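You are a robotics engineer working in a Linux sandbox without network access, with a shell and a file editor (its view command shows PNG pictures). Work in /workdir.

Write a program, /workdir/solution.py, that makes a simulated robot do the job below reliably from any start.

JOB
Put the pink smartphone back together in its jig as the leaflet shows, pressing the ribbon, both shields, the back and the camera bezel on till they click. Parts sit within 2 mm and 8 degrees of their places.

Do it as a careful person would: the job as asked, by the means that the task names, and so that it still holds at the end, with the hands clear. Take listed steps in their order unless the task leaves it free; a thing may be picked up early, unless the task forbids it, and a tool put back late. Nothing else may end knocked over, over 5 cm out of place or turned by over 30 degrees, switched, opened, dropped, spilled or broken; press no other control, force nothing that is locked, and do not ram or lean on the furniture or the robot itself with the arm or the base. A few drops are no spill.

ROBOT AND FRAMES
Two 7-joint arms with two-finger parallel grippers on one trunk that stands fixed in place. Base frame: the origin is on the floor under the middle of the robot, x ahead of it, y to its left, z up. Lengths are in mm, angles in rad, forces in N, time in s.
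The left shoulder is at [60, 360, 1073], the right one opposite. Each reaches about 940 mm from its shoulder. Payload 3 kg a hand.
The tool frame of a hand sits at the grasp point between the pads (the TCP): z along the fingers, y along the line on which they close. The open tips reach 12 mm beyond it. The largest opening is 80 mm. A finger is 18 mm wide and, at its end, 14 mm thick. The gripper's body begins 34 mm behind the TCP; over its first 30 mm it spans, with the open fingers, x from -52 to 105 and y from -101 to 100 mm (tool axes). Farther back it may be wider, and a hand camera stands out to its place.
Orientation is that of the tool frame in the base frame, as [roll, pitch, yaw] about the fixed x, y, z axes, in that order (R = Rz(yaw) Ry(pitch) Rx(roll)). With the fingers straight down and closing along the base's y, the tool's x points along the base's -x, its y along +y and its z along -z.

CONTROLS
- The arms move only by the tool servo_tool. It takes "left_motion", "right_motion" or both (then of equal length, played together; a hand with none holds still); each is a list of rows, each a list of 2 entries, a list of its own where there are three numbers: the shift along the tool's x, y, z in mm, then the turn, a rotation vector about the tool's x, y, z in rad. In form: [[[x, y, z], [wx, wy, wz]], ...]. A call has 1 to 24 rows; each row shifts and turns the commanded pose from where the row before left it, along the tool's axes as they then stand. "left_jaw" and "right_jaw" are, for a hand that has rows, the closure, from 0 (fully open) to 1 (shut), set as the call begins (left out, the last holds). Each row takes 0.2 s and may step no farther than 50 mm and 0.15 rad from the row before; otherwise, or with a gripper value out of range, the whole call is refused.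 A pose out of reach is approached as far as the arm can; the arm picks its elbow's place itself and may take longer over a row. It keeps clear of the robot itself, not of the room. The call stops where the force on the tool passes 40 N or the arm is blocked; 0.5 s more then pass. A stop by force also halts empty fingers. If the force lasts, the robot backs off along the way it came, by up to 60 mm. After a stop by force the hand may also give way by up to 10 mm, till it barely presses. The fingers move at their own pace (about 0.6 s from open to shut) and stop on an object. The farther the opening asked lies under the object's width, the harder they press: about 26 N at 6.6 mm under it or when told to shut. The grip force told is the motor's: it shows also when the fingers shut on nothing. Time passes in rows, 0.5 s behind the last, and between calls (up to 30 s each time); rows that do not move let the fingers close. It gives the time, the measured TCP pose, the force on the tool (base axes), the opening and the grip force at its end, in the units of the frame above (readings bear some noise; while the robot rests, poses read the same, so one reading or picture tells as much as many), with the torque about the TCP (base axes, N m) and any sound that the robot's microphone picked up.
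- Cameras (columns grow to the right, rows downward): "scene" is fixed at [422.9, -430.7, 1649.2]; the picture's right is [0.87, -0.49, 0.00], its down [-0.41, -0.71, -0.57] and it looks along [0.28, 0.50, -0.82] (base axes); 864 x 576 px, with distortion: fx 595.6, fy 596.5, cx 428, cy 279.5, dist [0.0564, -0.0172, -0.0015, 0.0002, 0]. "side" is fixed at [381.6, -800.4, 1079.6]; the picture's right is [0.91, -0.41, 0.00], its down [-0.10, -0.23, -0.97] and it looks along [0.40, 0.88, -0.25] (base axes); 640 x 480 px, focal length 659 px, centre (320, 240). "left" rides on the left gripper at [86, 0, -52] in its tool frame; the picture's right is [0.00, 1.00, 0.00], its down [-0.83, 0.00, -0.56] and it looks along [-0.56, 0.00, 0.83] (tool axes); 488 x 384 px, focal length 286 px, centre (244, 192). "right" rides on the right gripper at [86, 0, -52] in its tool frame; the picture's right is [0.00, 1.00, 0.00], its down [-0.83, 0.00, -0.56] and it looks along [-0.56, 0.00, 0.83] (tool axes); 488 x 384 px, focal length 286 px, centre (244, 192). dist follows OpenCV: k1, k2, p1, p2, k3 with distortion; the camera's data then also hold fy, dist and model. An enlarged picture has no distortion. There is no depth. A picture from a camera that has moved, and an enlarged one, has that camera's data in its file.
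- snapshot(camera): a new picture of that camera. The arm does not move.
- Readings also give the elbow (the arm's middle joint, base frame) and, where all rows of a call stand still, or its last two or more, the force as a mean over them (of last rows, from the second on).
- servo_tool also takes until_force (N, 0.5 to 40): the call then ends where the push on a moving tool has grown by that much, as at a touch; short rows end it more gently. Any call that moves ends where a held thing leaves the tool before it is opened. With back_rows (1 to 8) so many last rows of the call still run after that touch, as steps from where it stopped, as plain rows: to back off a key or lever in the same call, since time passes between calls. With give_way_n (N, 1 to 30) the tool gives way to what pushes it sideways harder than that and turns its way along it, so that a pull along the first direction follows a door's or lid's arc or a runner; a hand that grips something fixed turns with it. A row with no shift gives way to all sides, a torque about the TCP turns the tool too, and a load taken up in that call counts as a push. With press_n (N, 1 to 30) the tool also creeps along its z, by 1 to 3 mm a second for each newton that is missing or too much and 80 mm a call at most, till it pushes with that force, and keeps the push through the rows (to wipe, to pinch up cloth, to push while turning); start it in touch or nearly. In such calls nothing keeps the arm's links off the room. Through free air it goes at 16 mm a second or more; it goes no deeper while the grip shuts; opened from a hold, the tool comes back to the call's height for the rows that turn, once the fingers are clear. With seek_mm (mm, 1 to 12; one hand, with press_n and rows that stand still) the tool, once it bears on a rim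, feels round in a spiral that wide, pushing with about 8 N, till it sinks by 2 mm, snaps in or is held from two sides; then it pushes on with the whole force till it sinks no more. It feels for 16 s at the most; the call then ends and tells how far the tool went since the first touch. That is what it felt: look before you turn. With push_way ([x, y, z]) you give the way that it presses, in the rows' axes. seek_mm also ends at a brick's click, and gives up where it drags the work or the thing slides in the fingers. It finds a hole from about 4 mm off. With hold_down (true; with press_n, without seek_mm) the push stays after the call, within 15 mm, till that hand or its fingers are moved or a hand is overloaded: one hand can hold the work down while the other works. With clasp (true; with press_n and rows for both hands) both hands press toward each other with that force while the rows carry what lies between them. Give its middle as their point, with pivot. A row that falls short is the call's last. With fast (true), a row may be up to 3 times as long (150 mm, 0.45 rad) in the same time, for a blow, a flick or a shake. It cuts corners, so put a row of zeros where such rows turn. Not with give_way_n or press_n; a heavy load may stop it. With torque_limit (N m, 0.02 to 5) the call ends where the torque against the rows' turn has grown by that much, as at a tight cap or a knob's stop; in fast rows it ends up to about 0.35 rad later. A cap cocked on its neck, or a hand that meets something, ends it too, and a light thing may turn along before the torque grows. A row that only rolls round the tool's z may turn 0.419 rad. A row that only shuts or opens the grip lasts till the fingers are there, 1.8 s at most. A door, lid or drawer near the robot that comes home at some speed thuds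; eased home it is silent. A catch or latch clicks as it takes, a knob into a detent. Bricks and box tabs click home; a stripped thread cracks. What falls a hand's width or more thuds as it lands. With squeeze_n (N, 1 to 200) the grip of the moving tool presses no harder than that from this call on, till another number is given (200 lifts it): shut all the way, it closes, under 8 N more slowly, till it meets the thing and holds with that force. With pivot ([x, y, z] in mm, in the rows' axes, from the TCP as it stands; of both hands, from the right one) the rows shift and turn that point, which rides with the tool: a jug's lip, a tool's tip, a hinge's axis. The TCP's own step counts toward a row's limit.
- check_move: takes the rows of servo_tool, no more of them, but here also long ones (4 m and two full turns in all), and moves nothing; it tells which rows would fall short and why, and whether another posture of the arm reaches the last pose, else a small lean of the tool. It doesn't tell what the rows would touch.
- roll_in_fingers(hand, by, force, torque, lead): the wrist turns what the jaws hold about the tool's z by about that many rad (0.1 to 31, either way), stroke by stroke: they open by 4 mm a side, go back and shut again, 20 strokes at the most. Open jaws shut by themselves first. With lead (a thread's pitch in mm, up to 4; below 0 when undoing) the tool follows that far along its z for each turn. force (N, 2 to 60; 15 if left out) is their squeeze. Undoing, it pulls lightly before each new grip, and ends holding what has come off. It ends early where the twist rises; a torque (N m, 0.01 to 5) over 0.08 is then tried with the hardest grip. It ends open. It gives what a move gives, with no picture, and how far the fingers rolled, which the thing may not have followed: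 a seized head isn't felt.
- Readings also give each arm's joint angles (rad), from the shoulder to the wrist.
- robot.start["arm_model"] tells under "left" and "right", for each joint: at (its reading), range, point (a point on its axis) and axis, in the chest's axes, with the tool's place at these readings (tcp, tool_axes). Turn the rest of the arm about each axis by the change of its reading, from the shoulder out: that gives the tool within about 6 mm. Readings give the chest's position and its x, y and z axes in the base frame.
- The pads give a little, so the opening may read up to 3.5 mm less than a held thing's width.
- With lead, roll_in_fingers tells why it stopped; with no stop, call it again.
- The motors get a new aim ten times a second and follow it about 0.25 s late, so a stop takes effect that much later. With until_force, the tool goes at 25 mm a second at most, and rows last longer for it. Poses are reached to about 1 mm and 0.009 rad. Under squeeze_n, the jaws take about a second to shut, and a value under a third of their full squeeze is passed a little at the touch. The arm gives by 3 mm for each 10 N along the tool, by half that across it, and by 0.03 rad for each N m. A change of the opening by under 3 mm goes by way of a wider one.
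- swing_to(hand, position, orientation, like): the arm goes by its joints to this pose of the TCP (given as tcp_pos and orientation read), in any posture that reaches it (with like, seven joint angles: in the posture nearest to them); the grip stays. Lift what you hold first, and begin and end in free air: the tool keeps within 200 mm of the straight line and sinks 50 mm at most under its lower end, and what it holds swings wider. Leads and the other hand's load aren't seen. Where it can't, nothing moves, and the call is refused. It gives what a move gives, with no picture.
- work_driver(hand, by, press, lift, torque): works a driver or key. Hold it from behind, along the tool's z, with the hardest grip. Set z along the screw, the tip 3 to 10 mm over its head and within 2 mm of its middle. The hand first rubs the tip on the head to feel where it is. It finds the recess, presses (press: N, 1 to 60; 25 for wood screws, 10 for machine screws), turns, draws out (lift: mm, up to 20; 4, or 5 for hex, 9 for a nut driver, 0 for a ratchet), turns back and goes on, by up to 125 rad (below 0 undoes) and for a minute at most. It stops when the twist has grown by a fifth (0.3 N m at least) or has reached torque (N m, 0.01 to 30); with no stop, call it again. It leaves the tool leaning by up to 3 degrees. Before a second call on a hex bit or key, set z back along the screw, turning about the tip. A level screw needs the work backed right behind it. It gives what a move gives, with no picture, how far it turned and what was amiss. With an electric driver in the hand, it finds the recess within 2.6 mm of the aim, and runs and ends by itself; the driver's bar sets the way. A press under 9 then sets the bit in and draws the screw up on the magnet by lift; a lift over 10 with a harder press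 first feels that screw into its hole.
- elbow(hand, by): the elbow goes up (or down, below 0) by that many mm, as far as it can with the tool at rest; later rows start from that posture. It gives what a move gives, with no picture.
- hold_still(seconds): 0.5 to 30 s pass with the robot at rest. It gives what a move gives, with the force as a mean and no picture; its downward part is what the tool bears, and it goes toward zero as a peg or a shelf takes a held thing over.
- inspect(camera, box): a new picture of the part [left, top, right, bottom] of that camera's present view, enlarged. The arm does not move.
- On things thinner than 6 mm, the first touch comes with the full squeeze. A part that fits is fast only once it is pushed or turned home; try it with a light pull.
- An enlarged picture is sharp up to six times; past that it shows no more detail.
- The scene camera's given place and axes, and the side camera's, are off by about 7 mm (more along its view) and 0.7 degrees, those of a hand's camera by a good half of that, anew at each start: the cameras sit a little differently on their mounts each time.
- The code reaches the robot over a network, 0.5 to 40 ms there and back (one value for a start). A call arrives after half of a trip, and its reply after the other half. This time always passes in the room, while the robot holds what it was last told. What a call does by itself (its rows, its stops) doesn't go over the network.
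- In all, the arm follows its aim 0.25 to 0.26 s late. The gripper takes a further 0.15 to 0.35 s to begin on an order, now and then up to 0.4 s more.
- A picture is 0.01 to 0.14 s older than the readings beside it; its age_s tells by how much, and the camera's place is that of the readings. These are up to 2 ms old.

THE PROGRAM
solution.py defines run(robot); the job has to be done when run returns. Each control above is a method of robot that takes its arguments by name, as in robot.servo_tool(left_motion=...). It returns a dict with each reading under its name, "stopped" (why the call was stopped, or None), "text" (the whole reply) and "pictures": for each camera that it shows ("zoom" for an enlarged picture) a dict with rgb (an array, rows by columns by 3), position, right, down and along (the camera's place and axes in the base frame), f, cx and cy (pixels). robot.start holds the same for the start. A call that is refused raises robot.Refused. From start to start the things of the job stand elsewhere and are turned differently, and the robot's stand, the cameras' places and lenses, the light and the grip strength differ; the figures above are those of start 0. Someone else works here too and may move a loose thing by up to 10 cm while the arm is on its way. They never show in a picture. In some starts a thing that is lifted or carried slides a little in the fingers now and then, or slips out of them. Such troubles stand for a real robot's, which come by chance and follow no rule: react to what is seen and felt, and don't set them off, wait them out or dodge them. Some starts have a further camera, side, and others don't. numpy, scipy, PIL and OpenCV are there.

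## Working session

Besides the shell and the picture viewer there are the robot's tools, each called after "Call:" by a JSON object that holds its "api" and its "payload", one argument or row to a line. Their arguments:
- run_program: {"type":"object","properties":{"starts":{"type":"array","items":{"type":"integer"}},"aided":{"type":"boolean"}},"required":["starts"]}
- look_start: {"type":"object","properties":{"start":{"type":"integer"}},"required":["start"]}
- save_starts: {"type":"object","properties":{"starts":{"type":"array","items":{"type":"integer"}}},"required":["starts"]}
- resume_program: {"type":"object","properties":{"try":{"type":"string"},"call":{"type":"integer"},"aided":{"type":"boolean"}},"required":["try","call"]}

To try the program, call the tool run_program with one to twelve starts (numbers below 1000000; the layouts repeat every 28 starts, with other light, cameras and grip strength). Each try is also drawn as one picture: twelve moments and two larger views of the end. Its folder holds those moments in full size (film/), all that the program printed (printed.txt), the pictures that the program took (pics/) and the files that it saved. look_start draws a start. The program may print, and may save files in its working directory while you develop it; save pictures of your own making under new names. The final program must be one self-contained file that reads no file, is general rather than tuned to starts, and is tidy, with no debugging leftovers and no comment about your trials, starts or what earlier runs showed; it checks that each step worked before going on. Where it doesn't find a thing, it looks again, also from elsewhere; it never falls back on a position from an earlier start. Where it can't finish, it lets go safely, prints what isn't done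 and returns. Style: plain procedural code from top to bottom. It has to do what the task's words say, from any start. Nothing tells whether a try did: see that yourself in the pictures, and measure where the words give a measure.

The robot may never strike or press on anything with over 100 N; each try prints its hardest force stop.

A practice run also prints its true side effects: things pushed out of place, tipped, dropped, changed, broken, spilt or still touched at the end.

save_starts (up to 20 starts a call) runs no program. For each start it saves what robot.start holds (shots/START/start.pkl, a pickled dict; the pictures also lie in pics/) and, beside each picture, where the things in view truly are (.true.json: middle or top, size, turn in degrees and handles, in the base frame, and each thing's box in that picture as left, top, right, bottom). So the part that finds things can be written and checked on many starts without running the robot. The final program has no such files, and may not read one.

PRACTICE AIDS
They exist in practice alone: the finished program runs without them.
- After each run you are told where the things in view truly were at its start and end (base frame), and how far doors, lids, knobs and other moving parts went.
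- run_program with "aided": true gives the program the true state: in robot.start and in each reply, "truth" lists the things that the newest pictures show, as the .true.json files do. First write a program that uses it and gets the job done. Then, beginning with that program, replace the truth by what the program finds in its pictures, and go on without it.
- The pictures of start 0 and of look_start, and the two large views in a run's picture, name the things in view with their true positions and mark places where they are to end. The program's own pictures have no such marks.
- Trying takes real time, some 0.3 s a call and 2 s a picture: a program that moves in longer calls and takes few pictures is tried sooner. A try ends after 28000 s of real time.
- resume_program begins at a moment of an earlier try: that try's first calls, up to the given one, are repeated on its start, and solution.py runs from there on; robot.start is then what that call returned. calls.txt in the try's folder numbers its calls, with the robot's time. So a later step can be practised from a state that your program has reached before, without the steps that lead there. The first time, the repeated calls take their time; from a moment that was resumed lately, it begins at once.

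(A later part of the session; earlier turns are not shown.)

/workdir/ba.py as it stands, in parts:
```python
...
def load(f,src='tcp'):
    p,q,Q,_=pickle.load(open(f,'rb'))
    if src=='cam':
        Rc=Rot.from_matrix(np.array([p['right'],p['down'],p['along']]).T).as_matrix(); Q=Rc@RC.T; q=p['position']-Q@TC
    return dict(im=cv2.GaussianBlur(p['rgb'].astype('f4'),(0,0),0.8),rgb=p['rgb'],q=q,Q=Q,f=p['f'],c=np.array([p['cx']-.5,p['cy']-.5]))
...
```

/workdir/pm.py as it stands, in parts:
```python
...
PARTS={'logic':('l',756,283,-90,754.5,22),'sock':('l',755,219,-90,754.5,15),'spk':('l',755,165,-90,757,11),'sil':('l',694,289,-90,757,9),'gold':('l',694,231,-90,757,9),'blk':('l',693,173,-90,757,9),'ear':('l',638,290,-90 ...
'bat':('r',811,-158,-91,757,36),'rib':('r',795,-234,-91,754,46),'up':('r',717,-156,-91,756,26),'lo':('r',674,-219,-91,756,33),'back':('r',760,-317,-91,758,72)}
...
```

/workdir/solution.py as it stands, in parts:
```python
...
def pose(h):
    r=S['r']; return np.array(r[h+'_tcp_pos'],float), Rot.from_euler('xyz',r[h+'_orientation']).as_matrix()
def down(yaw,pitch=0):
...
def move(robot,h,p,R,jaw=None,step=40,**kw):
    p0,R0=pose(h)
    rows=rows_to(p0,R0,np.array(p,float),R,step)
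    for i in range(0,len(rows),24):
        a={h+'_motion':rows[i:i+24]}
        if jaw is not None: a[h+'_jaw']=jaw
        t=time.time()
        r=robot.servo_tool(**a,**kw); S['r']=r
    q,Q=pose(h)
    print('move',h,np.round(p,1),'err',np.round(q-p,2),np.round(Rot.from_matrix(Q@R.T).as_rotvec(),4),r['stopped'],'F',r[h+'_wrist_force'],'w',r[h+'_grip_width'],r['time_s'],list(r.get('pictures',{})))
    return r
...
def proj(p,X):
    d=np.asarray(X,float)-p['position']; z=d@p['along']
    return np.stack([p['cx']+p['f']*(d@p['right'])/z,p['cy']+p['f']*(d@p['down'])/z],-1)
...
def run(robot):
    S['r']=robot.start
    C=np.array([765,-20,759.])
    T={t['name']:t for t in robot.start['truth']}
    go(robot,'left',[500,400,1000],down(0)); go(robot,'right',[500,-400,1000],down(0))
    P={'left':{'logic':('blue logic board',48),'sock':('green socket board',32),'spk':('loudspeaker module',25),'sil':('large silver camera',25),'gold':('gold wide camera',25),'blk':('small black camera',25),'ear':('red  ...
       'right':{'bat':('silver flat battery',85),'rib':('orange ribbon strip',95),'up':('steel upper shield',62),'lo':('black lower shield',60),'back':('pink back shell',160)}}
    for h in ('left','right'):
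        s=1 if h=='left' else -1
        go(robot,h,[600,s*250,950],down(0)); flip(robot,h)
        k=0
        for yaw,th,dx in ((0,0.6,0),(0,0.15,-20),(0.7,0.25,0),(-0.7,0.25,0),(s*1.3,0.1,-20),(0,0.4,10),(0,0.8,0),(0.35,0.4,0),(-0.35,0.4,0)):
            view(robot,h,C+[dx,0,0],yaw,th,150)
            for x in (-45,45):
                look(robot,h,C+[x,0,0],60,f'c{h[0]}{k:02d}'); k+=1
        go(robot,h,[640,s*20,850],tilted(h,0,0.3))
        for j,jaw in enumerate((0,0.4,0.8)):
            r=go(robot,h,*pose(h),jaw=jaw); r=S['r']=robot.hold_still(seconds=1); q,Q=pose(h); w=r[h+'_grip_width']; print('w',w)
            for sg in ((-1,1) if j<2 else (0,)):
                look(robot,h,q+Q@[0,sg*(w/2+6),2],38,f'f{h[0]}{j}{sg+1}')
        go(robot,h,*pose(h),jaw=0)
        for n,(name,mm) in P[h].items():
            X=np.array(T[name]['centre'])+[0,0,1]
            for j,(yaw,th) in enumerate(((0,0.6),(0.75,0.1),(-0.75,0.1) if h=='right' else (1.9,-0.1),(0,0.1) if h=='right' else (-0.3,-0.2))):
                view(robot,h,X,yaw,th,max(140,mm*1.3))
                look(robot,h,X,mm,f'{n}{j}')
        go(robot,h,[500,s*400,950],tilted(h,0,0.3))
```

```bash
cd /workdir/src; cat > core.py <<'EOF'
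import cv2
import numpy as np
from scipy.optimize import least_squares
from scipy.spatial.transform import Rotation

# ---------------------------------------------------------------- what the things look like
# A thing's frame: origin in the middle of its underside (the chassis: of its deck), x towards the
# phone's top, z up. An outline is (x, y, length, width, foot z, top z, contrast, corner radius);
# width 0 means a circle. Contrast is 1 where the inside is darker, -1 where lighter, 0 if either.
POCKETS = {'silver camera': (57, 21, 12.6, 12.6), 'gold camera': (42, 21, 10.6, 10.6),
           'earpiece': (60.5, -1, 7.6, 14.6), 'black camera': (60, -20, 8.6, 8.6),
           'logic board': (37.5, -8, 30.6, 40.6), 'battery': (-12, 0, 62.6, 56.6),
           'socket board': (-56, 2, 16.6, 26.6), 'loudspeaker': (-55.5, -20.5, 17.6, 14.6),
           'coin motor': (-56, 23, 10.6, 0)}
OUTLINES = {
    'chassis': [(*p, 0, 0, 1, 1.2) for p in POCKETS.values()] + [
        (37.5, -7.9, 16, 23.6, -2, -2, -1, 1.5), (-11.95, 14.56, 47.6, 9.1, -2, -2, -1, 1.5),
        (-11.95, -14.72, 47.6, 9.1, -2, -2, -1, 1.5)],
    'logic board': [(0, 0, 30, 40, .3, 1.1, 0, 1.5), (-11.05, 8, 4.5, 9.5, 2.15, 2.15, -1, .6),
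                    (-11.05, 8, 1.5, 7.45, 2.3, 2.3, 1, .4), (5, -8, 15.7, 19.7, 2.15, 2.25, 0, 1),
                    (7, 11, 11, 11, 1.55, 1.8, 0, 1), (-9.6, -10, 6.8, 11.7, 1.95, 1.95, 0, 1)],
    'socket board': [(0, 0, 15.9, 25.9, .1, 1.05, 0, 1.2), (4.5, -2, 4.45, 9.45, 2.15, 2.15, -1, .6),
                     (4.5, -2, 1.5, 7.45, 2.3, 2.3, 1, .4), (-3, 8, 2.7, 3.7, 1.95, 1.95, 0, .7)],
    'loudspeaker': [(0, 0, 16.8, 13.8, .45, 2.95, 1, 1.5), (0, 0, 12.95, 9.7, 3.7, 3.7, -1, 1)],
    'silver camera': [(0, 0, 11.8, 11.8, .8, 3.7, 0, 1.2), (0, 0, 9.47, 0, 4.4, 5.2, 1, 0),
                      (0, 0, 6.55, 0, 5.15, 5.15, 1, 0)],
    'gold camera': [(0, 0, 9.8, 9.8, .8, 3.7, 0, 1.2), (0, 0, 7.48, 0, 4.4, 5.2, 1, 0),
                    (0, 0, 5.16, 0, 5.15, 5.15, 1, 0)],
    'black camera': [(0, 0, 7.8, 7.8, .2, 2.5, 1, 1.2), (0, 0, 3.83, 0, 3.87, 3.87, 1, 0)],
    'earpiece': [(0, 0, 6.8, 13.8, .4, 2.5, 0, 1.2), (0, 0, 4.15, 10.5, 3.2, 3.2, 0, .8)],
    'coin motor': [(0, 0, 9.8, 0, .2, 3.1, 0, 0), (0, 0, 7.17, 0, 3.35, 3.35, 0, 0)],
    'bezel': [(0, 0, 30, 16, 2.66, 2.66, 1, 4.6), (7.3, 0, 9.1, 0, 2.72, 2.72, -1, 0),
              (-7.3, 0, 9.1, 0, 2.72, 2.72, -1, 0)],
    'battery': [(0, 0, 62, 56, 3.3, 3.4, 0, 2), (-21.2, -11.55, 8.75, 23.05, 3.62, 3.62, -1, 1)],
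    'ribbon': [(0, 0, 85, 10, 0, 0, 0, 4.9), (39, 0, 7, 9.9, -.9, -.9, 0, 1), (-39, 0, 7, 9.9, -.9, -.9, 0, 1)],
    'upper shield': [(0, 0, 44.9, 44, 2.85, 2.95, 0, 6.5), (-7, 0, 22, 34, 3, 3, 1, 1), (17.05, 7, 3, 12, 3, 3, 0, .6)],
    'lower shield': [(0, 0, 20, 60, 2.7, 3, 0, 6), (0, -20.5, 12, 10, 3.3, 3.3, -1, 1),
                     (-6, 7.7, 3.05, 32, 3.25, 3.25, -1, 1.4)],
    'back': [(0, 0, 138, 66, 4.2, 5, 0, 11), (49.9, 21.1, 28.2, 14.2, 4.8, 4.8, 0, 3.5)]}

MOUNT = np.array([[0, -.8271, -.562, 86.3], [1, 0, 0, 0], [0, -.562, .8271, -51.9], [0, 0, 0, 1]])
STILL = [[0, 0, 0], [0, 0, 0]]
now = {'reading': None, 'camera': {'left': MOUNT, 'right': MOUNT}}


# ---------------------------------------------------------------- frames
def frame(shift=(0, 0, 0), turn=(0, 0, 0)):
    T = np.eye(4)
    T[:3, :3], T[:3, 3] = Rotation.from_rotvec(turn).as_matrix(), shift
    return T


def level(x, y, z, yaw=0.0):
    return frame((x, y, z), (0, 0, yaw))


def apart(A, B):
    """Shift and rotation vector that lead from frame A to frame B, in A's axes."""
    D = np.linalg.inv(A) @ B
    return np.r_[D[:3, 3], Rotation.from_matrix(D[:3, :3]).as_rotvec()]


def carry(T, points):
    return np.asarray(points, float) @ T[:3, :3].T + T[:3, 3]


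def yaw_of(T):
    return np.arctan2(T[1, 0], T[0, 0])


def raised(T, height):
    return frame((0, 0, height)) @ T


def leaning(lean):
    """Tool frame with the fingers down, leaning along +x, and the camera on that side."""
    return frame(turn=(0, -lean, 0)) @ np.diag([1., -1, -1, 1])


# ---------------------------------------------------------------- moving
def tool(hand):
    T, reading = np.eye(4), now['reading']
    T[:3, :3] = Rotation.from_euler('xyz', reading[hand + '_orientation']).as_matrix()
    T[:3, 3] = reading[hand + '_tcp_pos']
    return T


def rows_between(A, B, step, turn=0.12):
    d = apart(A, B)
    count = max(1, int(np.ceil(max(np.linalg.norm(d[:3]) / step, np.linalg.norm(d[3:]) / turn))))
    return [[Rotation.from_rotvec(-d[3:] * i / count).apply(d[:3] / count).tolist(), (d[3:] / count).tolist()]
            for i in range(count)]


def play(robot, hand, rows, jaw=None, **options):
    if jaw is not None:
        options[hand + '_jaw'] = float(np.clip(1 - jaw / 80, 0, 1))
    for i in range(0, len(rows), 24):
        now['reading'] = robot.servo_tool(**{hand + '_motion': rows[i:i + 24]}, **options)
        if now['reading']['stopped']:
            break
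    return now['reading']


def move(robot, hand, *poses, step=40, **options):
    rows, at = [], tool(hand)
    for pose in poses:
        rows, at = rows + rows_between(at, pose, step), pose
    return play(robot, hand, rows + [STILL], **options)


# ---------------------------------------------------------------- seeing
def shoot(robot, hand, point, span):
    """An enlarged picture of the hand's camera, about span mm high round the point."""
    d = carry(np.linalg.inv(tool(hand) @ now['camera'][hand]), point)
    half = np.clip(143 * span / d[2], 32, 192) * np.array([488 / 384, 1])
    middle = np.clip([244, 192] + 286 * d[:2] / d[2], half, [488, 384] - half)
    now['reading'] = robot.inspect(camera=hand, box=[int(round(v)) for v in (*(middle - half), *(middle + half))])
    picture = now['reading']['pictures']['zoom']
    given = np.eye(4)
    given[:3, :3] = Rotation.from_matrix(np.array([picture[k] for k in ('right', 'down', 'along')]).T).as_matrix()
    given[:3, 3] = picture['position']
    d = apart(tool(hand), given @ np.linalg.inv(MOUNT)) / 2
    pose = tool(hand) @ frame(d[:3], d[3:])
    return {'image': cv2.GaussianBlur(picture['rgb'].astype('f4'), (0, 0), .9), 'tool': pose,
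            'eye': pose @ now['camera'][hand], 'f': picture['f'], 'c': np.array([picture['cx'], picture['cy']]) - .5}


def project(view, points):
    d = (points - view['eye'][:3, 3]) @ view['eye'][:3, :3]
    return view['c'] + view['f'] * d[..., :2] / np.maximum(d[..., 2:], 1)


def on_plane(view, pixels, z):
    pixels = np.asarray(pixels, float)
    rays = np.concatenate([(pixels - view['c']) / view['f'], np.ones_like(pixels[..., :1])], -1) @ view['eye'][:3, :3].T
    return view['eye'][:3, 3] + rays * (z - view['eye'][2, 3]) / rays[..., 2:]


def sample(image, pixels):
    pixels = pixels.astype('f4')
    return cv2.remap(image, pixels[..., 0], pixels[..., 1], cv2.INTER_LINEAR, borderMode=cv2.BORDER_REPLICATE)


def contour(view, outlines, T, margin=6):
    """Points along the outlines as the view sees them: own coordinates, pixels, normals, contrast."""
    found = []
    for x, y, length, width, foot, top, contrast, corner in outlines:
        if width == 0:
            for a in np.arange(36) * np.pi / 18:
                found.append((x + length / 2 * np.cos(a), y + length / 2 * np.sin(a), foot, top, np.cos(a), np.sin(a), contrast))
            continue
        for nx, ny, side in ((1, 0, width), (-1, 0, width), (0, 1, length), (0, -1, length)):
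            run = side - 2 * corner
            for t in np.linspace(-run / 2, run / 2, int(2.5 * np.sqrt(run)) + 1):
                found.append((x + nx * length / 2 + t * ny, y + ny * width / 2 + t * nx, foot, top, nx, ny, contrast))
    found = np.array(found)
    facing = ((carry(np.linalg.inv(T), view['eye'][:3, 3])[:2] - found[:, :2]) * found[:, 4:6]).sum(1) > 0
    points = np.c_[found[:, :2], np.where(facing, found[:, 2], found[:, 3])]
    pixels = project(view, carry(T, points))
    along = project(view, carry(T, points + .1 * np.c_[-found[:, 5], found[:, 4], 0 * facing])) - pixels
    normals = along[:, ::-1] * [-1, 1] / np.linalg.norm(along, axis=1, keepdims=True)
    inside = ((pixels > margin) & (pixels < np.array(view['image'].shape[1::-1]) - 1 - margin)).all(1)
    return points[inside], pixels[inside], normals[inside], found[inside, 6]


def steps(profile, contrast):
    return np.where(contrast == 0, np.linalg.norm(profile, axis=-1), contrast * profile.sum(-1) / np.sqrt(3))


def edges(view, pixels, normals, contrast, reach):
    """The strongest edge across each contour point: its offset in pixels and its strength."""
    s = np.arange(-reach - 1.5, reach + 1.6, .5)
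    line = pixels[:, None] + s[:, None] * normals[:, None]
    across = (normals[:, ::-1] * [1, -1])[:, None]
    profile = sum(sample(view['image'], line + k * across) for k in (-2, -1, 0, 1, 2)) / 5
    g = steps(profile[:, 4:] - profile[:, :-4], contrast[:, None]) / 2
    a, b, c = g[:, :-2], g[:, 1:-1], g[:, 2:]
    peaks = np.where((b >= a) & (b >= c), b, 0)
    i, k = np.arange(len(g)), np.argmax(peaks * (1 - .5 * (s[3:-3] / reach) ** 2), 1)
    fine = .25 * (a - c)[i, k] / np.minimum((a - 2 * b + c)[i, k], -1e-6)
    return s[3:-3][k] + np.clip(fine, -.5, .5), peaks[i, k]


def search(view, outlines, T, shift, turn):
    """The level pose within shift mm and turn rad of T at which the outlines best lie on edges."""
    scale = view['f'] / np.linalg.norm(view['eye'][:3, 3] - T[:3, 3])
    small = cv2.GaussianBlur(view['image'], (0, 0), 1.3)[::2, ::2]
    gy, gx = np.gradient(small, axis=(0, 1))
    reach, maps = int(shift * scale / 2) + 1, {}
    for k in range(16):
        g = gx * np.cos(k * np.pi / 8) + gy * np.sin(k * np.pi / 8)
        sideways = np.linalg.norm(gy * np.cos(k * np.pi / 8) - gx * np.sin(k * np.pi / 8), axis=2)
        for contrast in (0, 1):
            strength = np.maximum(steps(g, contrast) - sideways, 0)
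            maps[contrast, k] = np.pad(strength / (strength + 12), reach + 1).astype('f4')
    size = max(np.hypot(abs(o[0]) + o[2] / 2, abs(o[1]) + o[3] / 2) for o in outlines)
    count = int(np.ceil(turn * min(size * scale, 250) / 3))
    best = (-1, T)
    for angle in np.linspace(-turn, turn, 2 * count + 1):
        turned = T @ level(0, 0, 0, angle)
        _, pixels, normals, contrast = contour(view, outlines, turned)
        normals = normals * np.where(contrast < 0, -1, 1)[:, None]
        bins = np.round(np.arctan2(normals[:, 1], normals[:, 0]) * 8 / np.pi).astype(int) % 16
        total = np.zeros((2 * reach + 1, 2 * reach + 1), 'f4')
        for (u, v), k, c in zip(np.round(pixels / 2).astype(int) + 1, bins, contrast):
            total += maps[abs(c), k][v:v + 2 * reach + 1, u:u + 2 * reach + 1]
        _, score, _, where = cv2.minMaxLoc(total / max(len(pixels), 1))
        if score > best[0] and len(pixels):
            middle = pixels.mean(0)
            ends = on_plane(view, [middle, middle + 2 * (np.array(where) - reach)], T[2, 3])
            best = (score, frame(ends[1] - ends[0]) @ turned)
    return best[1]


def refine(view, outlines, T, spread, reaches=(6, 4, 2.5, 2)):
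    """Fit the pose to the edges, kept near T by spread (mm and rad). Also the share of edges that fit."""
    spread, d, share = np.array(spread, float), np.zeros(6), 0.0
    for reach in reaches:
        points, pixels, normals, contrast = contour(view, outlines, T @ frame(d[:3], d[3:]))
        if len(points) < 12:
            return T, 0.0
        offset, strength = edges(view, pixels, normals, contrast, reach)
        nudged = d + np.diag([1e-3] * 3 + [1e-5] * 3)
        J = np.array([((project(view, carry(T @ frame(e[:3], e[3:]), points)) - pixels) * normals).sum(1) / (e - d).sum()
                      for e in nudged]).T
        change, clear = np.zeros(6), np.clip((strength - 1.5) / 6, 0, 1)
        for _ in range(6):
            w = clear / (1 + ((offset - J @ change) / (reach / 4)) ** 2) / 1.5 ** 2
            change = np.linalg.solve(J.T @ (J * w[:, None]) + np.diag(spread ** -2), J.T @ (w * offset) - d / spread ** 2)
        d = d + change
        share = np.mean((abs(offset - J @ change) < 1.2) & (strength > 3))
    return T @ frame(d[:3], d[3:]), share


LYING = (5, 5, .08, .001, .001, .2)


def locate(view, outlines, T, shift=3.0, turn=.06, spread=LYING):
    return refine(view, outlines, search(view, outlines, T, shift, turn), spread)


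def look_from(robot, hand, point, yaw, lean, distance):
    """Put the hand where its camera looks straight at the point."""
    eye = level(0, 0, 0, yaw) @ leaning(lean) @ now['camera'][hand]
    eye[:3, 3] = np.asarray(point) - distance * eye[:3, 2]
    return move(robot, hand, eye @ np.linalg.inv(now['camera'][hand]))


def calibrate(robot, hand, chassis, postures):
    """Find how the hand's camera really sits, and the chassis, from several views of the chassis."""
    views, seen = [], []
    for yaw, lean in postures:
        look_from(robot, hand, chassis[:3, 3], yaw, lean, 160)
        view = shoot(robot, hand, chassis[:3, 3], 135)
        pose = search(view, OUTLINES['chassis'], chassis, 22, .06)
        pose, _ = refine(view, OUTLINES['chassis'], pose, (20, 20, 20, .03, .03, .1), (12, 10, 8, 6))
        pose, share = refine(view, OUTLINES['chassis'], pose, (20, 20, 20, .03, .03, .1), (4, 3, 2, 2))
        note('cal', view, OUTLINES['chassis'], pose, share)
        if share > .6:
            views.append(view)
            seen.append(np.linalg.inv(view['eye']) @ pose)

    def misfit(x):
        camera, thing = MOUNT @ frame(x[:3], x[3:6]), level(*x[6:])
        return np.concatenate([apart(thing, v['tool'] @ camera @ s) / [.13, .13, .1, .0012, .0012, .0008]
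                               for v, s in zip(views, seen)] + [x[:6] / [5, 5, 5, .008, .008, .008]])

    fit = least_squares(misfit, np.r_[np.zeros(6), chassis[:3, 3], yaw_of(chassis)], x_scale='jac', loss='soft_l1', f_scale=2)
    now['camera'][hand] = MOUNT @ frame(fit.x[:3], fit.x[3:6])
    say('calibrated', hand, now['camera'][hand][:3, 3] - MOUNT[:3, 3], fit.x[3:6] * 1000, fit.x[6:], np.sqrt(np.mean(fit.fun ** 2)))
    return level(*fit.x[6:])
EOF
cat > dev.py <<'EOF'


import pickle, time
np.set_printoptions(precision=2, suppress=True, linewidth=200)
COUNT = [0]
def say(*a):
    print('%5.0f' % now['reading']['time_s'], *[np.round(x, 2) if isinstance(x, (float, np.floating, np.ndarray)) else x for x in a], flush=True)
def note(name, view, outlines=None, T=None, share=0, more=()):
    im = np.clip(view['image'][..., ::-1], 0, 255).astype('u1').copy()
    raw = im.copy()
    for k, (o, t) in enumerate(([(outlines, T)] if outlines else []) + list(more)):
        for p in contour(view, o, t)[1]:
            cv2.circle(im, tuple(np.round(p * 16).astype(int)), 10, ((0, 255, 0), (0, 0, 255), (255, 255, 0))[k % 3], -1, cv2.LINE_AA, 4)
    im = im[::-1, ::-1].copy(); cv2.putText(im, '%.2f' % share, (440, 378), 0, .5, (0, 255, 255), 1)
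    n = 'n%03d_%s' % (COUNT[0], name.replace(' ', '')); COUNT[0] += 1
    cv2.imwrite(n + '.jpg', im)
    pickle.dump((dict(view, image=cv2.imencode('.png', raw)[1]), T, more), open(n + '.pkl', 'wb'))
def show(d):
    return np.r_[d[:3], np.degrees(d[3:])]
TRUE = {'logic board': 'blue logic board', 'socket board': 'green socket board', 'loudspeaker': 'loudspeaker module', 'silver camera': 'large silver camera', 'gold camera': 'gold wide camera', 'black camera': 'small black camera', 'earpiece': 'red earpiece', 'coin motor': 'coin motor', 'bezel': 'camera bezel', 'battery': 'silver flat battery', 'ribbon': 'orange ribbon strip', 'upper shield': 'steel upper shield', 'lower shield': 'black lower shield', 'back': 'pink back shell', 'chassis': 'pink phone chassis'}
def truth(reading, name, z):
    t = [t for t in reading['truth'] if t['name'] == TRUE[name]][0]
    return level(t['centre'][0], t['centre'][1], z, np.radians(t['yaw'] + 90))
EOF
cat > e1.py <<'EOF'

def flip(robot, hand):
    s = 1 if hand == 'left' else -1
    for k in (0, 1, 2):
        move(robot, hand, level(500, s * 300, 1000, np.pi - s * k * np.pi / 2 * .999) @ leaning(0))
def run(robot):
    now['reading'] = robot.start
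    C = truth(robot.start, 'chassis', 759)
    flip(robot, 'right'); flip(robot, 'left')
    h = 'left'
    move(robot, h, level(650, 100, 900) @ leaning(.3))
    C = calibrate(robot, h, C, [(0, .75), (.7, .2), (0, .1), (-.7, .3), (-1.3, .2), (-.4, .55)])
    # pull the jig
    G = C @ level(-15, 0, 9, 0) @ leaning(.35)
    move(robot, h, raised(G, 25), jaw=80)
    v = shoot(robot, h, G[:3, 3], 110); C, sh = locate(v, OUTLINES['chassis'], C); note('pre', v, OUTLINES['chassis'], C, sh)
    G = C @ level(-15, 0, 9, 0) @ leaning(.35)
    r = move(robot, h, G, step=5, until_force=5); say('down', show(apart(G, tool(h))), r['stopped'])
    r = play(robot, h, [STILL] * 7, jaw=0, squeeze_n=12); say('shut', r[h + '_grip_width'], r[h + '_grasp_force'], r[h + '_wrist_force'])
    v = shoot(robot, h, G[:3, 3], 110); note('grip', v, OUTLINES['chassis'], C)
    for k in range(2):
        r = move(robot, h, frame((-50, 0, 0)) @ tool(h), step=8); say('pull', tool(h)[:3, 3], r['stopped'], r[h + '_wrist_force'], r[h + '_grip_width'])
    r = play(robot, h, [STILL] * 4, jaw=80)
    move(robot, h, raised(tool(h), 30), step=10)
    C = frame((-100, 0, 0)) @ C
    v = shoot(robot, h, C[:3, 3], 110); C2, sh = locate(v, OUTLINES['chassis'], C, 8); note('post', v, OUTLINES['chassis'], C2, sh); say('chassis', show(apart(C, C2)), sh)
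    print(repr(now['camera']['left'].tolist()), C2.tolist())
EOF
cat core.py dev.py e1.py > ../solution.py; cd ..; cat > t1.py <<'EOF'
exec(open('/workdir/src/core.py').read()); exec(open('/workdir/src/dev.py').read())
import os
y=np.load('/workdir/cal12n.npy')
def old(f,h):
    p,q,Q,_=pickle.load(open(f,'rb')); T=np.eye(4); T[:3,:3]=Q; T[:3,3]=q
    c=y[:6] if h=='l' else y[6:12]
    return {'image': cv2.GaussianBlur(p['rgb'].astype('f4'), (0, 0), .9),'tool':T,'eye':T@frame(c[:3])@MOUNT@frame(turn=c[3:]),'f':p['f'],'c':np.array([p['cx'],p['cy']])-.5}
from pm import PARTS
N={'logic':'logic board','sock':'socket board','spk':'loudspeaker','sil':'silver camera','gold':'gold camera','blk':'black camera','ear':'earpiece','coin':'coin motor','bez':'bezel','bat':'battery','rib':'ribbon','up':'upper shield','lo':'lower shield','back':'back'}
for n,(h,x,yy,yaw,z,half) in PARTS.items():
    o=[]
    for j in range(4):
        v=old(f'/workdir/runs/012_start1/{n}{j}.pkl',h); t=time.time()
        T,sh=locate(v,OUTLINES[N[n]],level(x+1.5,yy-1,753,0.04),4,.12); o.append([*T[:2,3]-[x,yy],np.degrees(yaw_of(T)),sh])
    print(n,np.array(o).T.round(2).tolist(),round(time.time()-t,2))
EOF
python3 t1.py
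```

```text
logic [[0.08, -0.05, -0.26, -0.14], [-0.14, 0.29, -0.0, -0.29], [-0.34, -0.25, -0.22, -0.28], [0.98, 0.93, 0.9, 0.92]] 0.33
sock [[0.59, 0.27, 0.47, 0.67], [0.14, 0.09, 0.06, -0.04], [-0.35, -0.2, -0.43, -0.21], [0.93, 0.93, 0.91, 0.87]] 0.26
spk [[0.21, 0.06, 0.14, 0.01], [-0.03, -0.15, -0.1, -0.25], [-0.05, -0.06, -0.23, -0.48], [0.81, 0.81, 0.8, 0.94]] 0.18
sil [[-0.15, -0.14, -0.39, -0.06], [0.42, 0.21, 0.26, 0.15], [1.78, -0.35, -2.2, -1.26], [0.77, 0.87, 0.84, 0.84]] 0.14
gold [[-0.26, -0.63, -0.4, -0.35], [0.32, 0.19, 0.49, 0.43], [0.06, -0.21, -0.03, -0.67], [0.93, 0.86, 0.9, 0.86]] 0.13
blk [[0.47, 0.23, 0.34, 0.38], [0.3, 0.25, 0.22, 0.17], [-0.13, -0.24, -0.06, -0.23], [1.0, 0.95, 1.0, 0.88]] 0.13
ear [[-0.01, -0.29, -0.15, -0.08], [-0.96, -0.58, -0.41, -0.17], [-0.25, -0.28, -0.14, -0.18], [1.0, 1.0, 0.91, 0.93]] 0.12
coin [[-0.38, -0.26, -0.48, -0.11], [0.81, 0.69, 0.48, 0.43], [9.17, -4.58, 6.88, 0.0], [0.89, 0.92, 0.96, 0.93]] 0.14
bez [[0.22, 0.25, 0.28, 0.18], [-0.23, -0.39, -0.49, -0.47], [-0.35, -0.38, -0.29, -0.32], [1.0, 1.0, 0.97, 0.99]] 0.16
bat [[-0.12, -0.24, -0.64, -0.3], [-0.16, -0.1, -0.34, -0.51], [-1.12, -1.17, -1.23, -1.16], [1.0, 0.89, 0.91, 0.97]] 0.14
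rib [[0.26, 0.42, 0.49, 0.23], [-0.02, 0.03, 0.16, -0.03], [-1.02, -1.1, -1.16, -1.16], [0.96, 0.95, 0.87, 0.98]] 0.14
up [[-0.33, -0.08, -0.15, -0.14], [-0.45, -0.31, -0.24, -0.43], [-1.17, -1.18, -1.07, -1.05], [1.0, 1.0, 1.0, 1.0]] 0.15
lo [[-0.36, -0.19, -0.62, -0.51], [-0.4, -0.45, -0.54, -0.49], [-1.19, -1.13, -0.95, -0.93], [0.69, 0.88, 0.9, 0.95]] 0.16
back [[-0.19, 0.13, -0.3, 0.26], [-0.37, -0.13, -0.26, -0.27], [-1.11, -1.32, -1.1, -1.14], [0.98, 0.98, 1.0, 0.94]] 0.15
```

```bash
cd /workdir; cat > t2.py <<'EOF'
from ba import *
for pat in ('runs/012_start1/cl??.pkl','runs/012_start1/cr??.pkl','runs/012_start1/logic?.pkl','runs/012_start1/ear?.pkl','runs/012_start1/back?.pkl','runs/008_start8/c??.pkl'):
    D=[]
    for f in sorted(glob.glob(pat)):
        a=load(f,'tcp'); b=load(f,'cam'); p=pickle.load(open(f,'rb'))[0]
        D.append(np.r_[a['q'],p['position']-a['q']-a['Q']@TC,Rot.from_matrix(b['Q']@a['Q'].T).as_rotvec()*1000])
    D=np.array(D); print(pat,D.mean(0),D.std(0)[3:])
    if 'cl' in pat: print(D[::2]); print(p['right'],p['position'],Rot.from_matrix(a['Q']).as_euler('xyz'))
EOF
python3 t2.py
```

```text
runs/012_start1/cl??.pkl [736.578 -21.089 824.2    -0.21   -0.689   0.196  -0.697  -0.156  -0.278] [0.189 0.119 0.105 0.431 0.482 0.552]
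[[722.1   -21.6   818.     -0.212  -0.603   0.179  -1.164   0.136  -0.023]
 [733.7   -19.3   829.7     0.056  -0.814   0.031  -0.216  -0.101  -0.657]
 [750.1   -32.1   829.4    -0.356  -0.71    0.205  -0.915  -0.168   0.738]
 [749.7    -7.    827.6     0.142  -0.697   0.163  -0.308   0.634   0.341]
 [742.5   -29.2   830.9    -0.104  -0.74    0.08   -1.533   0.219  -0.335]
 [745.6   -20.    824.8    -0.395  -0.661   0.332  -0.832  -0.57   -0.362]
 [712.4   -19.4   808.1    -0.389  -0.848   0.302  -0.485   0.255  -0.901]
 [735.6   -31.    824.4    -0.27   -0.662   0.29   -0.125  -0.408  -0.219]
 [737.5   -10.2   824.9    -0.366  -0.618   0.132  -0.66   -1.102  -1.139]]
[-0.344 -0.939 -0.005] [792.6 -31.5 906.5] [-3.136 -0.401 -0.352]
runs/012_start1/cr??.pkl [736.511 -18.967 824.133   0.023  -0.349  -0.009  -0.701  -0.094   0.2  ] [0.144 0.11  0.178 0.581 0.565 0.631]
runs/012_start1/logic?.pkl [744.275 279.7   814.55   -0.192  -0.799   0.21    0.046  -0.285   0.39 ] [0.166 0.097 0.093 0.329 0.704 0.55 ]
runs/012_start1/ear?.pkl [625.925 286.95  816.15   -0.115  -0.671   0.11   -0.355   0.26    1.017] [0.119 0.305 0.171 0.861 0.554 0.59 ]
runs/012_start1/back?.pkl [ 760.625 -317.     877.925    0.032   -0.361   -0.127    0.028    0.732    0.428] [0.029 0.149 0.11  0.667 0.464 0.708]
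runs/008_start8/c??.pkl [723.629 -19.986 855.786  -0.125  -0.146  -0.065   0.638  -1.117   0.775] [0.153 0.173 0.137 0.566 0.607 0.297]
```

```bash
cd /workdir/src; python3 - <<'EOF'
s=open('core.py').read()
s=s.replace("""    d = apart(tool(hand), given @ np.linalg.inv(MOUNT)) / 2
    pose = tool(hand) @ frame(d[:3], d[3:])
""","""    # The camera's place is a second reading of the hand: average the two, less their steady difference.
    pose, second = tool(hand), given @ np.linalg.inv(MOUNT)
    gaps = now['gaps'][hand]
    gaps.append(np.r_[second[:3, 3] - pose[:3, 3], Rotation.from_matrix(second[:3, :3] @ pose[:3, :3].T).as_rotvec()])
    d = (gaps[-1] - np.mean(gaps[-30:], 0)) / 2
    pose[:3, :3], pose[:3, 3] = Rotation.from_rotvec(d[3:]).as_matrix() @ pose[:3, :3], pose[:3, 3] + d[:3]
""")
s=s.replace("now = {'reading': None, 'camera': {'left': MOUNT, 'right': MOUNT}}","now = {'reading': None, 'camera': {'left': MOUNT, 'right': MOUNT}, 'gaps': {'left': [], 'right': []}}")
open('core.py','w').write(s)
EOF
cat core.py dev.py e1.py > ../solution.py
```

```text
(no output)
```

Call:
{"api": "run_program", "payload": {
  "starts": [1],
  "aided": true
}}

```text
start 1: the program crashed; ended at 0 s after 0 calls; force stops 0; side effects: none; picture: runs/013_start1/film.png
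truly, at the start (base frame, mm): blue logic board middle [756.0, 283.0, 754.0], turned -90.0 degrees; green socket board middle [755.0, 219.0, 754.0], turned -90.0 degrees; loudspeaker module middle [755.0, 165.0, 755.0], turned -90.0 degrees; large silver camera middle [694.0, 289.0, 756.0], turned -90.0 degrees; gold wide camera middle [694.0, 231.0, 756.0], turned -90.0 degrees; small black camera middle [693.0, 173.0, 755.0], turned -90.0 degrees; red earpiece middle [638.0, 290.0, 755.0], turned -90.0 degrees; coin motor middle [638.0, 231.0, 755.0], turned -90.0 degrees; silver flat battery middle [811.0, -158.0, 755.0], turned -91.0 degrees; orange ribbon strip middle [795.0, -234.0, 753.0], turned -91.0 degrees; steel upper shield middle [717.0, -156.0, 755.0], turned -91.0 degrees; black lower shield middle [674.0, -219.0, 755.0], turned -91.0 degrees; pink back shell middle [760.0, -317.0, 756.0], turned -91.0 degrees; camera bezel middle [637.0, 174.0, 754.0], turned -90.0 degrees; white sorting board middle [694.0, 231.0, 746.0], turned -90.0 degrees; teal sorting board middle [751.0, -235.0, 748.0], turned -91.0 degrees
truly, at the end (base frame, mm): blue logic board middle [756.0, 283.0, 754.0], turned -90.0 degrees; green socket board middle [755.0, 219.0, 754.0], turned -90.0 degrees; loudspeaker module middle [755.0, 165.0, 755.0], turned -90.0 degrees; large silver camera middle [694.0, 289.0, 756.0], turned -90.0 degrees; gold wide camera middle [694.0, 231.0, 756.0], turned -90.0 degrees; small black camera middle [693.0, 173.0, 755.0], turned -90.0 degrees; red earpiece middle [638.0, 290.0, 755.0], turned -90.0 degrees; coin motor middle [638.0, 231.0, 755.0], turned -90.0 degrees; silver flat battery middle [811.0, -158.0, 755.0], turned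 -91.0 degrees; orange ribbon strip middle [795.0, -234.0, 753.0], turned -91.0 degrees; steel upper shield middle [717.0, -156.0, 755.0], turned -91.0 degrees; black lower shield middle [674.0, -219.0, 755.0], turned -91.0 degrees; pink back shell middle [760.0, -317.0, 756.0], turned -91.0 degrees; camera bezel middle [637.0, 174.0, 754.0], turned -90.0 degrees; white sorting board middle [694.0, 231.0, 746.0], turned -90.0 degrees; teal sorting board middle [751.0, -235.0, 748.0], turned -91.0 degrees
Traceback (most recent call last):
  File "solution.py", line 307, in run
    C = truth(robot.start, 'chassis', 759)
  File "solution.py", line 298, in truth
    t = [t for t in reading['truth'] if t['name'] == TRUE[name]][0]
        ~~~~~~~~~~~~~~~~~~~~~~~~~~~~~~~~~~~~~~~~~~~~~~~~~~~~~~~~^^^
IndexError: list index out of range
```

```bash
cd /workdir/src; sed -i "s/C = truth(robot.start, 'chassis', 759)/C = level(765, -20, 759)/" e1.py; cat core.py dev.py e1.py > ../solution.py
```

```text
(no output)
```

Call:
{"api": "run_program", "payload": {
  "starts": [1],
  "aided": true
}}

```text
start 1: the program crashed; ended at 20 s after 9 calls; force stops 0; side effects: none; picture: runs/014_start1/film.png
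truly, at the start (base frame, mm): blue logic board middle [756.0, 283.0, 754.0], turned -90.0 degrees; green socket board middle [755.0, 219.0, 754.0], turned -90.0 degrees; loudspeaker module middle [755.0, 165.0, 755.0], turned -90.0 degrees; large silver camera middle [694.0, 289.0, 756.0], turned -90.0 degrees; gold wide camera middle [694.0, 231.0, 756.0], turned -90.0 degrees; small black camera middle [693.0, 173.0, 755.0], turned -90.0 degrees; red earpiece middle [638.0, 290.0, 755.0], turned -90.0 degrees; coin motor middle [638.0, 231.0, 755.0], turned -90.0 degrees; silver flat battery middle [811.0, -158.0, 755.0], turned -91.0 degrees; orange ribbon strip middle [795.0, -234.0, 753.0], turned -91.0 degrees; steel upper shield middle [717.0, -156.0, 755.0], turned -91.0 degrees; black lower shield middle [674.0, -219.0, 755.0], turned -91.0 degrees; pink back shell middle [760.0, -317.0, 756.0], turned -91.0 degrees; camera bezel middle [637.0, 174.0, 754.0], turned -90.0 degrees; white sorting board middle [694.0, 231.0, 746.0], turned -90.0 degrees; teal sorting board middle [751.0, -235.0, 748.0], turned -91.0 degrees
truly, at the end (base frame, mm): blue logic board middle [756.0, 283.0, 754.0], turned -90.0 degrees; green socket board middle [755.0, 219.0, 754.0], turned -90.0 degrees; loudspeaker module middle [755.0, 165.0, 755.0], turned -90.0 degrees; large silver camera middle [694.0, 289.0, 756.0], turned -90.0 degrees; gold wide camera middle [694.0, 231.0, 756.0], turned -90.0 degrees; red earpiece middle [638.0, 290.0, 755.0], turned -90.0 degrees; coin motor middle [638.0, 231.0, 755.0], turned -90.0 degrees; silver flat battery middle [811.0, -158.0, 755.0], turned -91.0 degrees; orange ribbon strip middle [795.0, -234.0, 753.0], turned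 -91.0 degrees; steel upper shield middle [717.0, -156.0, 755.0], turned -91.0 degrees; black lower shield middle [674.0, -219.0, 755.0], turned -91.0 degrees; pink back shell middle [760.0, -317.0, 756.0], turned -91.0 degrees; camera bezel middle [637.0, 174.0, 754.0], turned -90.0 degrees; pink phone chassis middle [765.0, -20.0, 757.0], turned -90.0 degrees; aluminium phone jig middle [765.0, -20.0, 749.0], turned -90.0 degrees; teal sorting board middle [751.0, -235.0, 748.0], turned -91.0 degrees
Traceback (most recent call last):
  File "solution.py", line 311, in run
    C = calibrate(robot, h, C, [(0, .75), (.7, .2), (0, .1), (-.7, .3), (-1.3, .2), (-.4, .55)])
  File "solution.py", line 259, in calibrate
    view = shoot(robot, hand, chassis[:3, 3], 135)
  File "solution.py", line 124, in shoot
    pose, second = tool(hand), given @ np.linalg.inv(MOUNT)
                   ~~~~^^^^^^
  File "solution.py", line 83, in tool
    T[:3, :3] = Rotation.from_euler('xyz', reading[hand + '_orientation']).as_matrix()
                                           ~~~~~~~^^^^^^^^^^^^^^^^^^^^^^^
KeyError: 'left_orientation'
```

```bash
cd /workdir/src; python3 - <<'EOF'
s=open('core.py').read()
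s=s.replace("""    now['reading'] = robot.inspect(camera=hand, box=[int(round(v)) for v in (*(middle - half), *(middle + half))])
    picture = now['reading']['pictures']['zoom']
""","""    box = [int(round(v)) for v in (*(middle - half), *(middle + half))]
    picture = robot.inspect(camera=hand, box=box)['pictures']['zoom']
""")
open('core.py','w').write(s)
EOF
cat core.py dev.py e1.py > ../solution.py
```

```text
(no output)
```

Call:
{"api": "run_program", "payload": {
  "starts": [1],
  "aided": true
}}

```text
start 1: the program ran to its end; ended at 48 s after 29 calls; force stops 0; side effects: pr jig was pushed out of place; picture: runs/015_start1/film.png
truly, at the start (base frame, mm): blue logic board middle [756.0, 283.0, 754.0], turned -90.0 degrees; green socket board middle [755.0, 219.0, 754.0], turned -90.0 degrees; loudspeaker module middle [755.0, 165.0, 755.0], turned -90.0 degrees; large silver camera middle [694.0, 289.0, 756.0], turned -90.0 degrees; gold wide camera middle [694.0, 231.0, 756.0], turned -90.0 degrees; small black camera middle [693.0, 173.0, 755.0], turned -90.0 degrees; red earpiece middle [638.0, 290.0, 755.0], turned -90.0 degrees; coin motor middle [638.0, 231.0, 755.0], turned -90.0 degrees; silver flat battery middle [811.0, -158.0, 755.0], turned -91.0 degrees; orange ribbon strip middle [795.0, -234.0, 753.0], turned -91.0 degrees; steel upper shield middle [717.0, -156.0, 755.0], turned -91.0 degrees; black lower shield middle [674.0, -219.0, 755.0], turned -91.0 degrees; pink back shell middle [760.0, -317.0, 756.0], turned -91.0 degrees; camera bezel middle [637.0, 174.0, 754.0], turned -90.0 degrees; white sorting board middle [694.0, 231.0, 746.0], turned -90.0 degrees; teal sorting board middle [751.0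, -235.0, 748.0], turned -91.0 degrees
truly, at the end (base frame, mm): blue logic board middle [756.0, 283.0, 754.0], turned -90.0 degrees; green socket board middle [755.0, 219.0, 754.0], turned -90.0 degrees; loudspeaker module middle [755.0, 165.0, 755.0], turned -90.0 degrees; large silver camera middle [694.0, 289.0, 756.0], turned -90.0 degrees; gold wide camera middle [694.0, 231.0, 756.0], turned -90.0 degrees; red earpiece middle [638.0, 290.0, 755.0], turned -90.0 degrees; coin motor middle [638.0, 231.0, 755.0], turned -90.0 degrees; silver flat battery middle [811.0, -158.0, 755.0], turned -91.0 degrees; orange ribbon strip middle [795.0, -234.0, 753.0], turned -91.0 degrees; steel upper shield middle [717.0, -156.0, 755.0], turned -91.0 degrees; black lower shield middle [674.0, -219.0, 755.0], turned -91.0 degrees; pink back shell middle [760.0, -317.0, 756.0], turned -91.0 degrees; camera bezel middle [637.0, 174.0, 754.0], turned -90.0 degrees; pink phone chassis middle [669.0, -19.0, 757.0], turned -90.0 degrees; aluminium phone jig middle [669.0, -19.0, 749.0], turned -90.0 degrees; teal sorting board middle [751.0, -235.0, 748.0], turned -91.0 degrees
   34 calibrated left [-3.63 -1.01  7.7 ] [-0.67  2.2  -8.41] [765.05 -20.24 759.24   0.  ] 0.77
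   38 down [ 0.35 -0.43 -0.14 -0.14 -0.12  0.31] None
   41 shut 65.6 12.6 [0.4, 0.2, 0.2]
   43 pull [701.9 -18.3 768.7] None [3.8, 0.8, 1.3] 65.6
   45 pull [651.2 -19.2 768.9] None [3.1, 1.4, 1.3] 65.6
   48 chassis [ 3.94  1.33 -0.04 -0.   -0.02 -0.23] 1.0
[[0.008191536531562954, -0.8266908780389821, -0.5625419992288477, 82.67265007444793], [0.9999622056884502, 0.008410964557011428, 0.0022006521557247504, -1.005959303005742], [0.0029122617544697148, -0.5625387650637957, 0.8267285325498165, -44.202013358042194], [0.0, 0.0, 0.0, 1.0]] [[0.9999947866136096, 0.003210742113771404, -0.00034333755978876475, 668.965366492705], [-0.0032107024497519737, 0.9999948389519829, 0.00011601369127740866, -18.78726010297648], [0.0003437082778514912, -0.00011491073170890384, 0.9999999343300694, 759.2073125665547], [0.0, 0.0, 0.0, 1.0]]
```

```bash
cd /workdir/src; cat > st1.py <<'EOF'
CAML = np.array([[0.008191536531562954, -0.8266908780389821, -0.5625419992288477, 82.67265007444793], [0.9999622056884502, 0.008410964557011428, 0.0022006521557247504, -1.005959303005742], [0.0029122617544697148, -0.5625387650637957, 0.8267285325498165, -44.202013358042194], [0.0, 0.0, 0.0, 1.0]])
def resume(robot):
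    now['reading'] = robot.start if 'left_tcp_pos' in robot.start else robot.hold_still(seconds=.5)
    now['camera']['left'] = CAML
    now['camera']['right'] = frame((-2.85, -1.5, -.25)) @ MOUNT @ frame(turn=(-.002, .0048, -.0005))
    now['gaps']['left'] = [np.array([-.2, -.7, .2, -.0007, 0, 0])] * 10
    now['gaps']['right'] = [np.array([0, -.35, -.05, -.0007, 0, 0])] * 10
    return level(668.97, -18.79, 759.1, -.0032)
EOF
cat > e2.py <<'EOF'
def run(robot):
    C = resume(robot); h = 'left'
    play(robot, h, [STILL] * 3, jaw=0, squeeze_n=5)
    for lean in (0, .1, .2, .4):
        G = C @ level(-12, 0, -2 + 12 * np.cos(lean) + 9 * np.sin(lean)) @ leaning(lean)
        move(robot, h, raised(G, 10)); move(robot, h, raised(G, 2.5), step=3)
        out = []
        for k in range(8):
            r = play(robot, h, rows_between(tool(h), raised(tool(h), -1), 1.01) + [STILL] * 4)
            out.append((tool(h)[2, 3] - 757, r[h + '_wrist_force'][2]))
            if abs(r[h + '_wrist_force'][2]) > 8: break
        say(lean, 12 * np.cos(lean) + 9 * np.sin(lean), np.array(out).T)
        move(robot, h, raised(G, 10))
    # pictures of the bare finger from the other hand
    F = level(560, 60, 830) @ leaning(0)
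    move(robot, h, F, jaw=30); play(robot, h, [STILL] * 3)
    for k, (yaw, lean) in enumerate(((np.pi / 2, -.9), (np.pi / 2, -.95))):
        eye = level(0, 0, 0, np.pi / 2) @ leaning(1.2) 
    v = shoot(robot, h, carry(F, (0, 0, 5)), 40); note('finger', v)
EOF
cat core.py dev.py st1.py e2.py > ../solution.py; tail -3 ../runs/015_start1/calls.txt
```

```text
27 46.7 s servo_tool
28 48.2 s servo_tool
29 48.2 s inspect
```

Call:
{"api": "resume_program", "payload": {
  "try": "015_start1",
  "call": 28,
  "aided": true
}}

```text
start 1: the program ran to its end; ended at 107 s after 41 calls; force stops 0; side effects: pr jig was pushed out of place; picture: runs/016_start1/film.png
truly, at the start (base frame, mm): blue logic board middle [756.0, 283.0, 754.0], turned -90.0 degrees; green socket board middle [755.0, 219.0, 754.0], turned -90.0 degrees; loudspeaker module middle [755.0, 165.0, 755.0], turned -90.0 degrees; large silver camera middle [694.0, 289.0, 756.0], turned -90.0 degrees; gold wide camera middle [694.0, 231.0, 756.0], turned -90.0 degrees; small black camera middle [693.0, 173.0, 755.0], turned -90.0 degrees; red earpiece middle [638.0, 290.0, 755.0], turned -90.0 degrees; coin motor middle [638.0, 231.0, 755.0], turned -90.0 degrees; silver flat battery middle [811.0, -158.0, 755.0], turned -91.0 degrees; orange ribbon strip middle [795.0, -234.0, 753.0], turned -91.0 degrees; steel upper shield middle [717.0, -156.0, 755.0], turned -91.0 degrees; black lower shield middle [674.0, -219.0, 755.0], turned -91.0 degrees; pink back shell middle [760.0, -317.0, 756.0], turned -91.0 degrees; camera bezel middle [637.0, 174.0, 754.0], turned -90.0 degrees; white sorting board middle [694.0, 231.0, 746.0], turned -90.0 degrees; teal sorting board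 middle [751.0, -235.0, 748.0], turned -91.0 degrees
truly, at the end (base frame, mm): blue logic board middle [756.0, 283.0, 754.0], turned -90.0 degrees; green socket board middle [755.0, 219.0, 754.0], turned -90.0 degrees; loudspeaker module middle [755.0, 165.0, 755.0], turned -90.0 degrees; large silver camera middle [694.0, 289.0, 756.0], turned -90.0 degrees; gold wide camera middle [694.0, 231.0, 756.0], turned -90.0 degrees; red earpiece middle [638.0, 290.0, 755.0], turned -90.0 degrees; coin motor middle [638.0, 231.0, 755.0], turned -90.0 degrees; silver flat battery middle [811.0, -158.0, 755.0], turned -91.0 degrees; orange ribbon strip middle [795.0, -234.0, 753.0], turned -91.0 degrees; steel upper shield middle [717.0, -156.0, 755.0], turned -91.0 degrees; black lower shield middle [674.0, -219.0, 755.0], turned -91.0 degrees; pink back shell middle [760.0, -317.0, 756.0], turned -91.0 degrees; camera bezel middle [637.0, 174.0, 754.0], turned -90.0 degrees; pink phone chassis middle [669.0, -20.0, 757.0], turned -90.0 degrees; aluminium phone jig middle [669.0, -19.0, 749.0], turned -90.0 degrees; white sorting board middle [694.0, 231.0, 746.0], turned -90.0 degrees
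   66 0 12.0 [[13.6 12.5 12.1 12.  12.  12. ]
 [ 1.  -0.2  1.4  4.3  7.5  9. ]]
   78 0.1 12.84 [[14.8 13.1 13.  13.  12.9 12.9]
 [ 0.1  0.4  2.4  3.7  5.9  8.3]]
   92 0.2 13.55 [[15.7 14.7 13.8 13.7 13.6 13.6 13.6]
 [-0.1  0.  -0.1  2.7  6.5  6.5  9. ]]
  104 0.4 14.56 [[16.2 15.2 14.8 14.6 14.5 14.5]
 [ 0.7 -0.5  2.5  3.8  7.1  8.3]]
```

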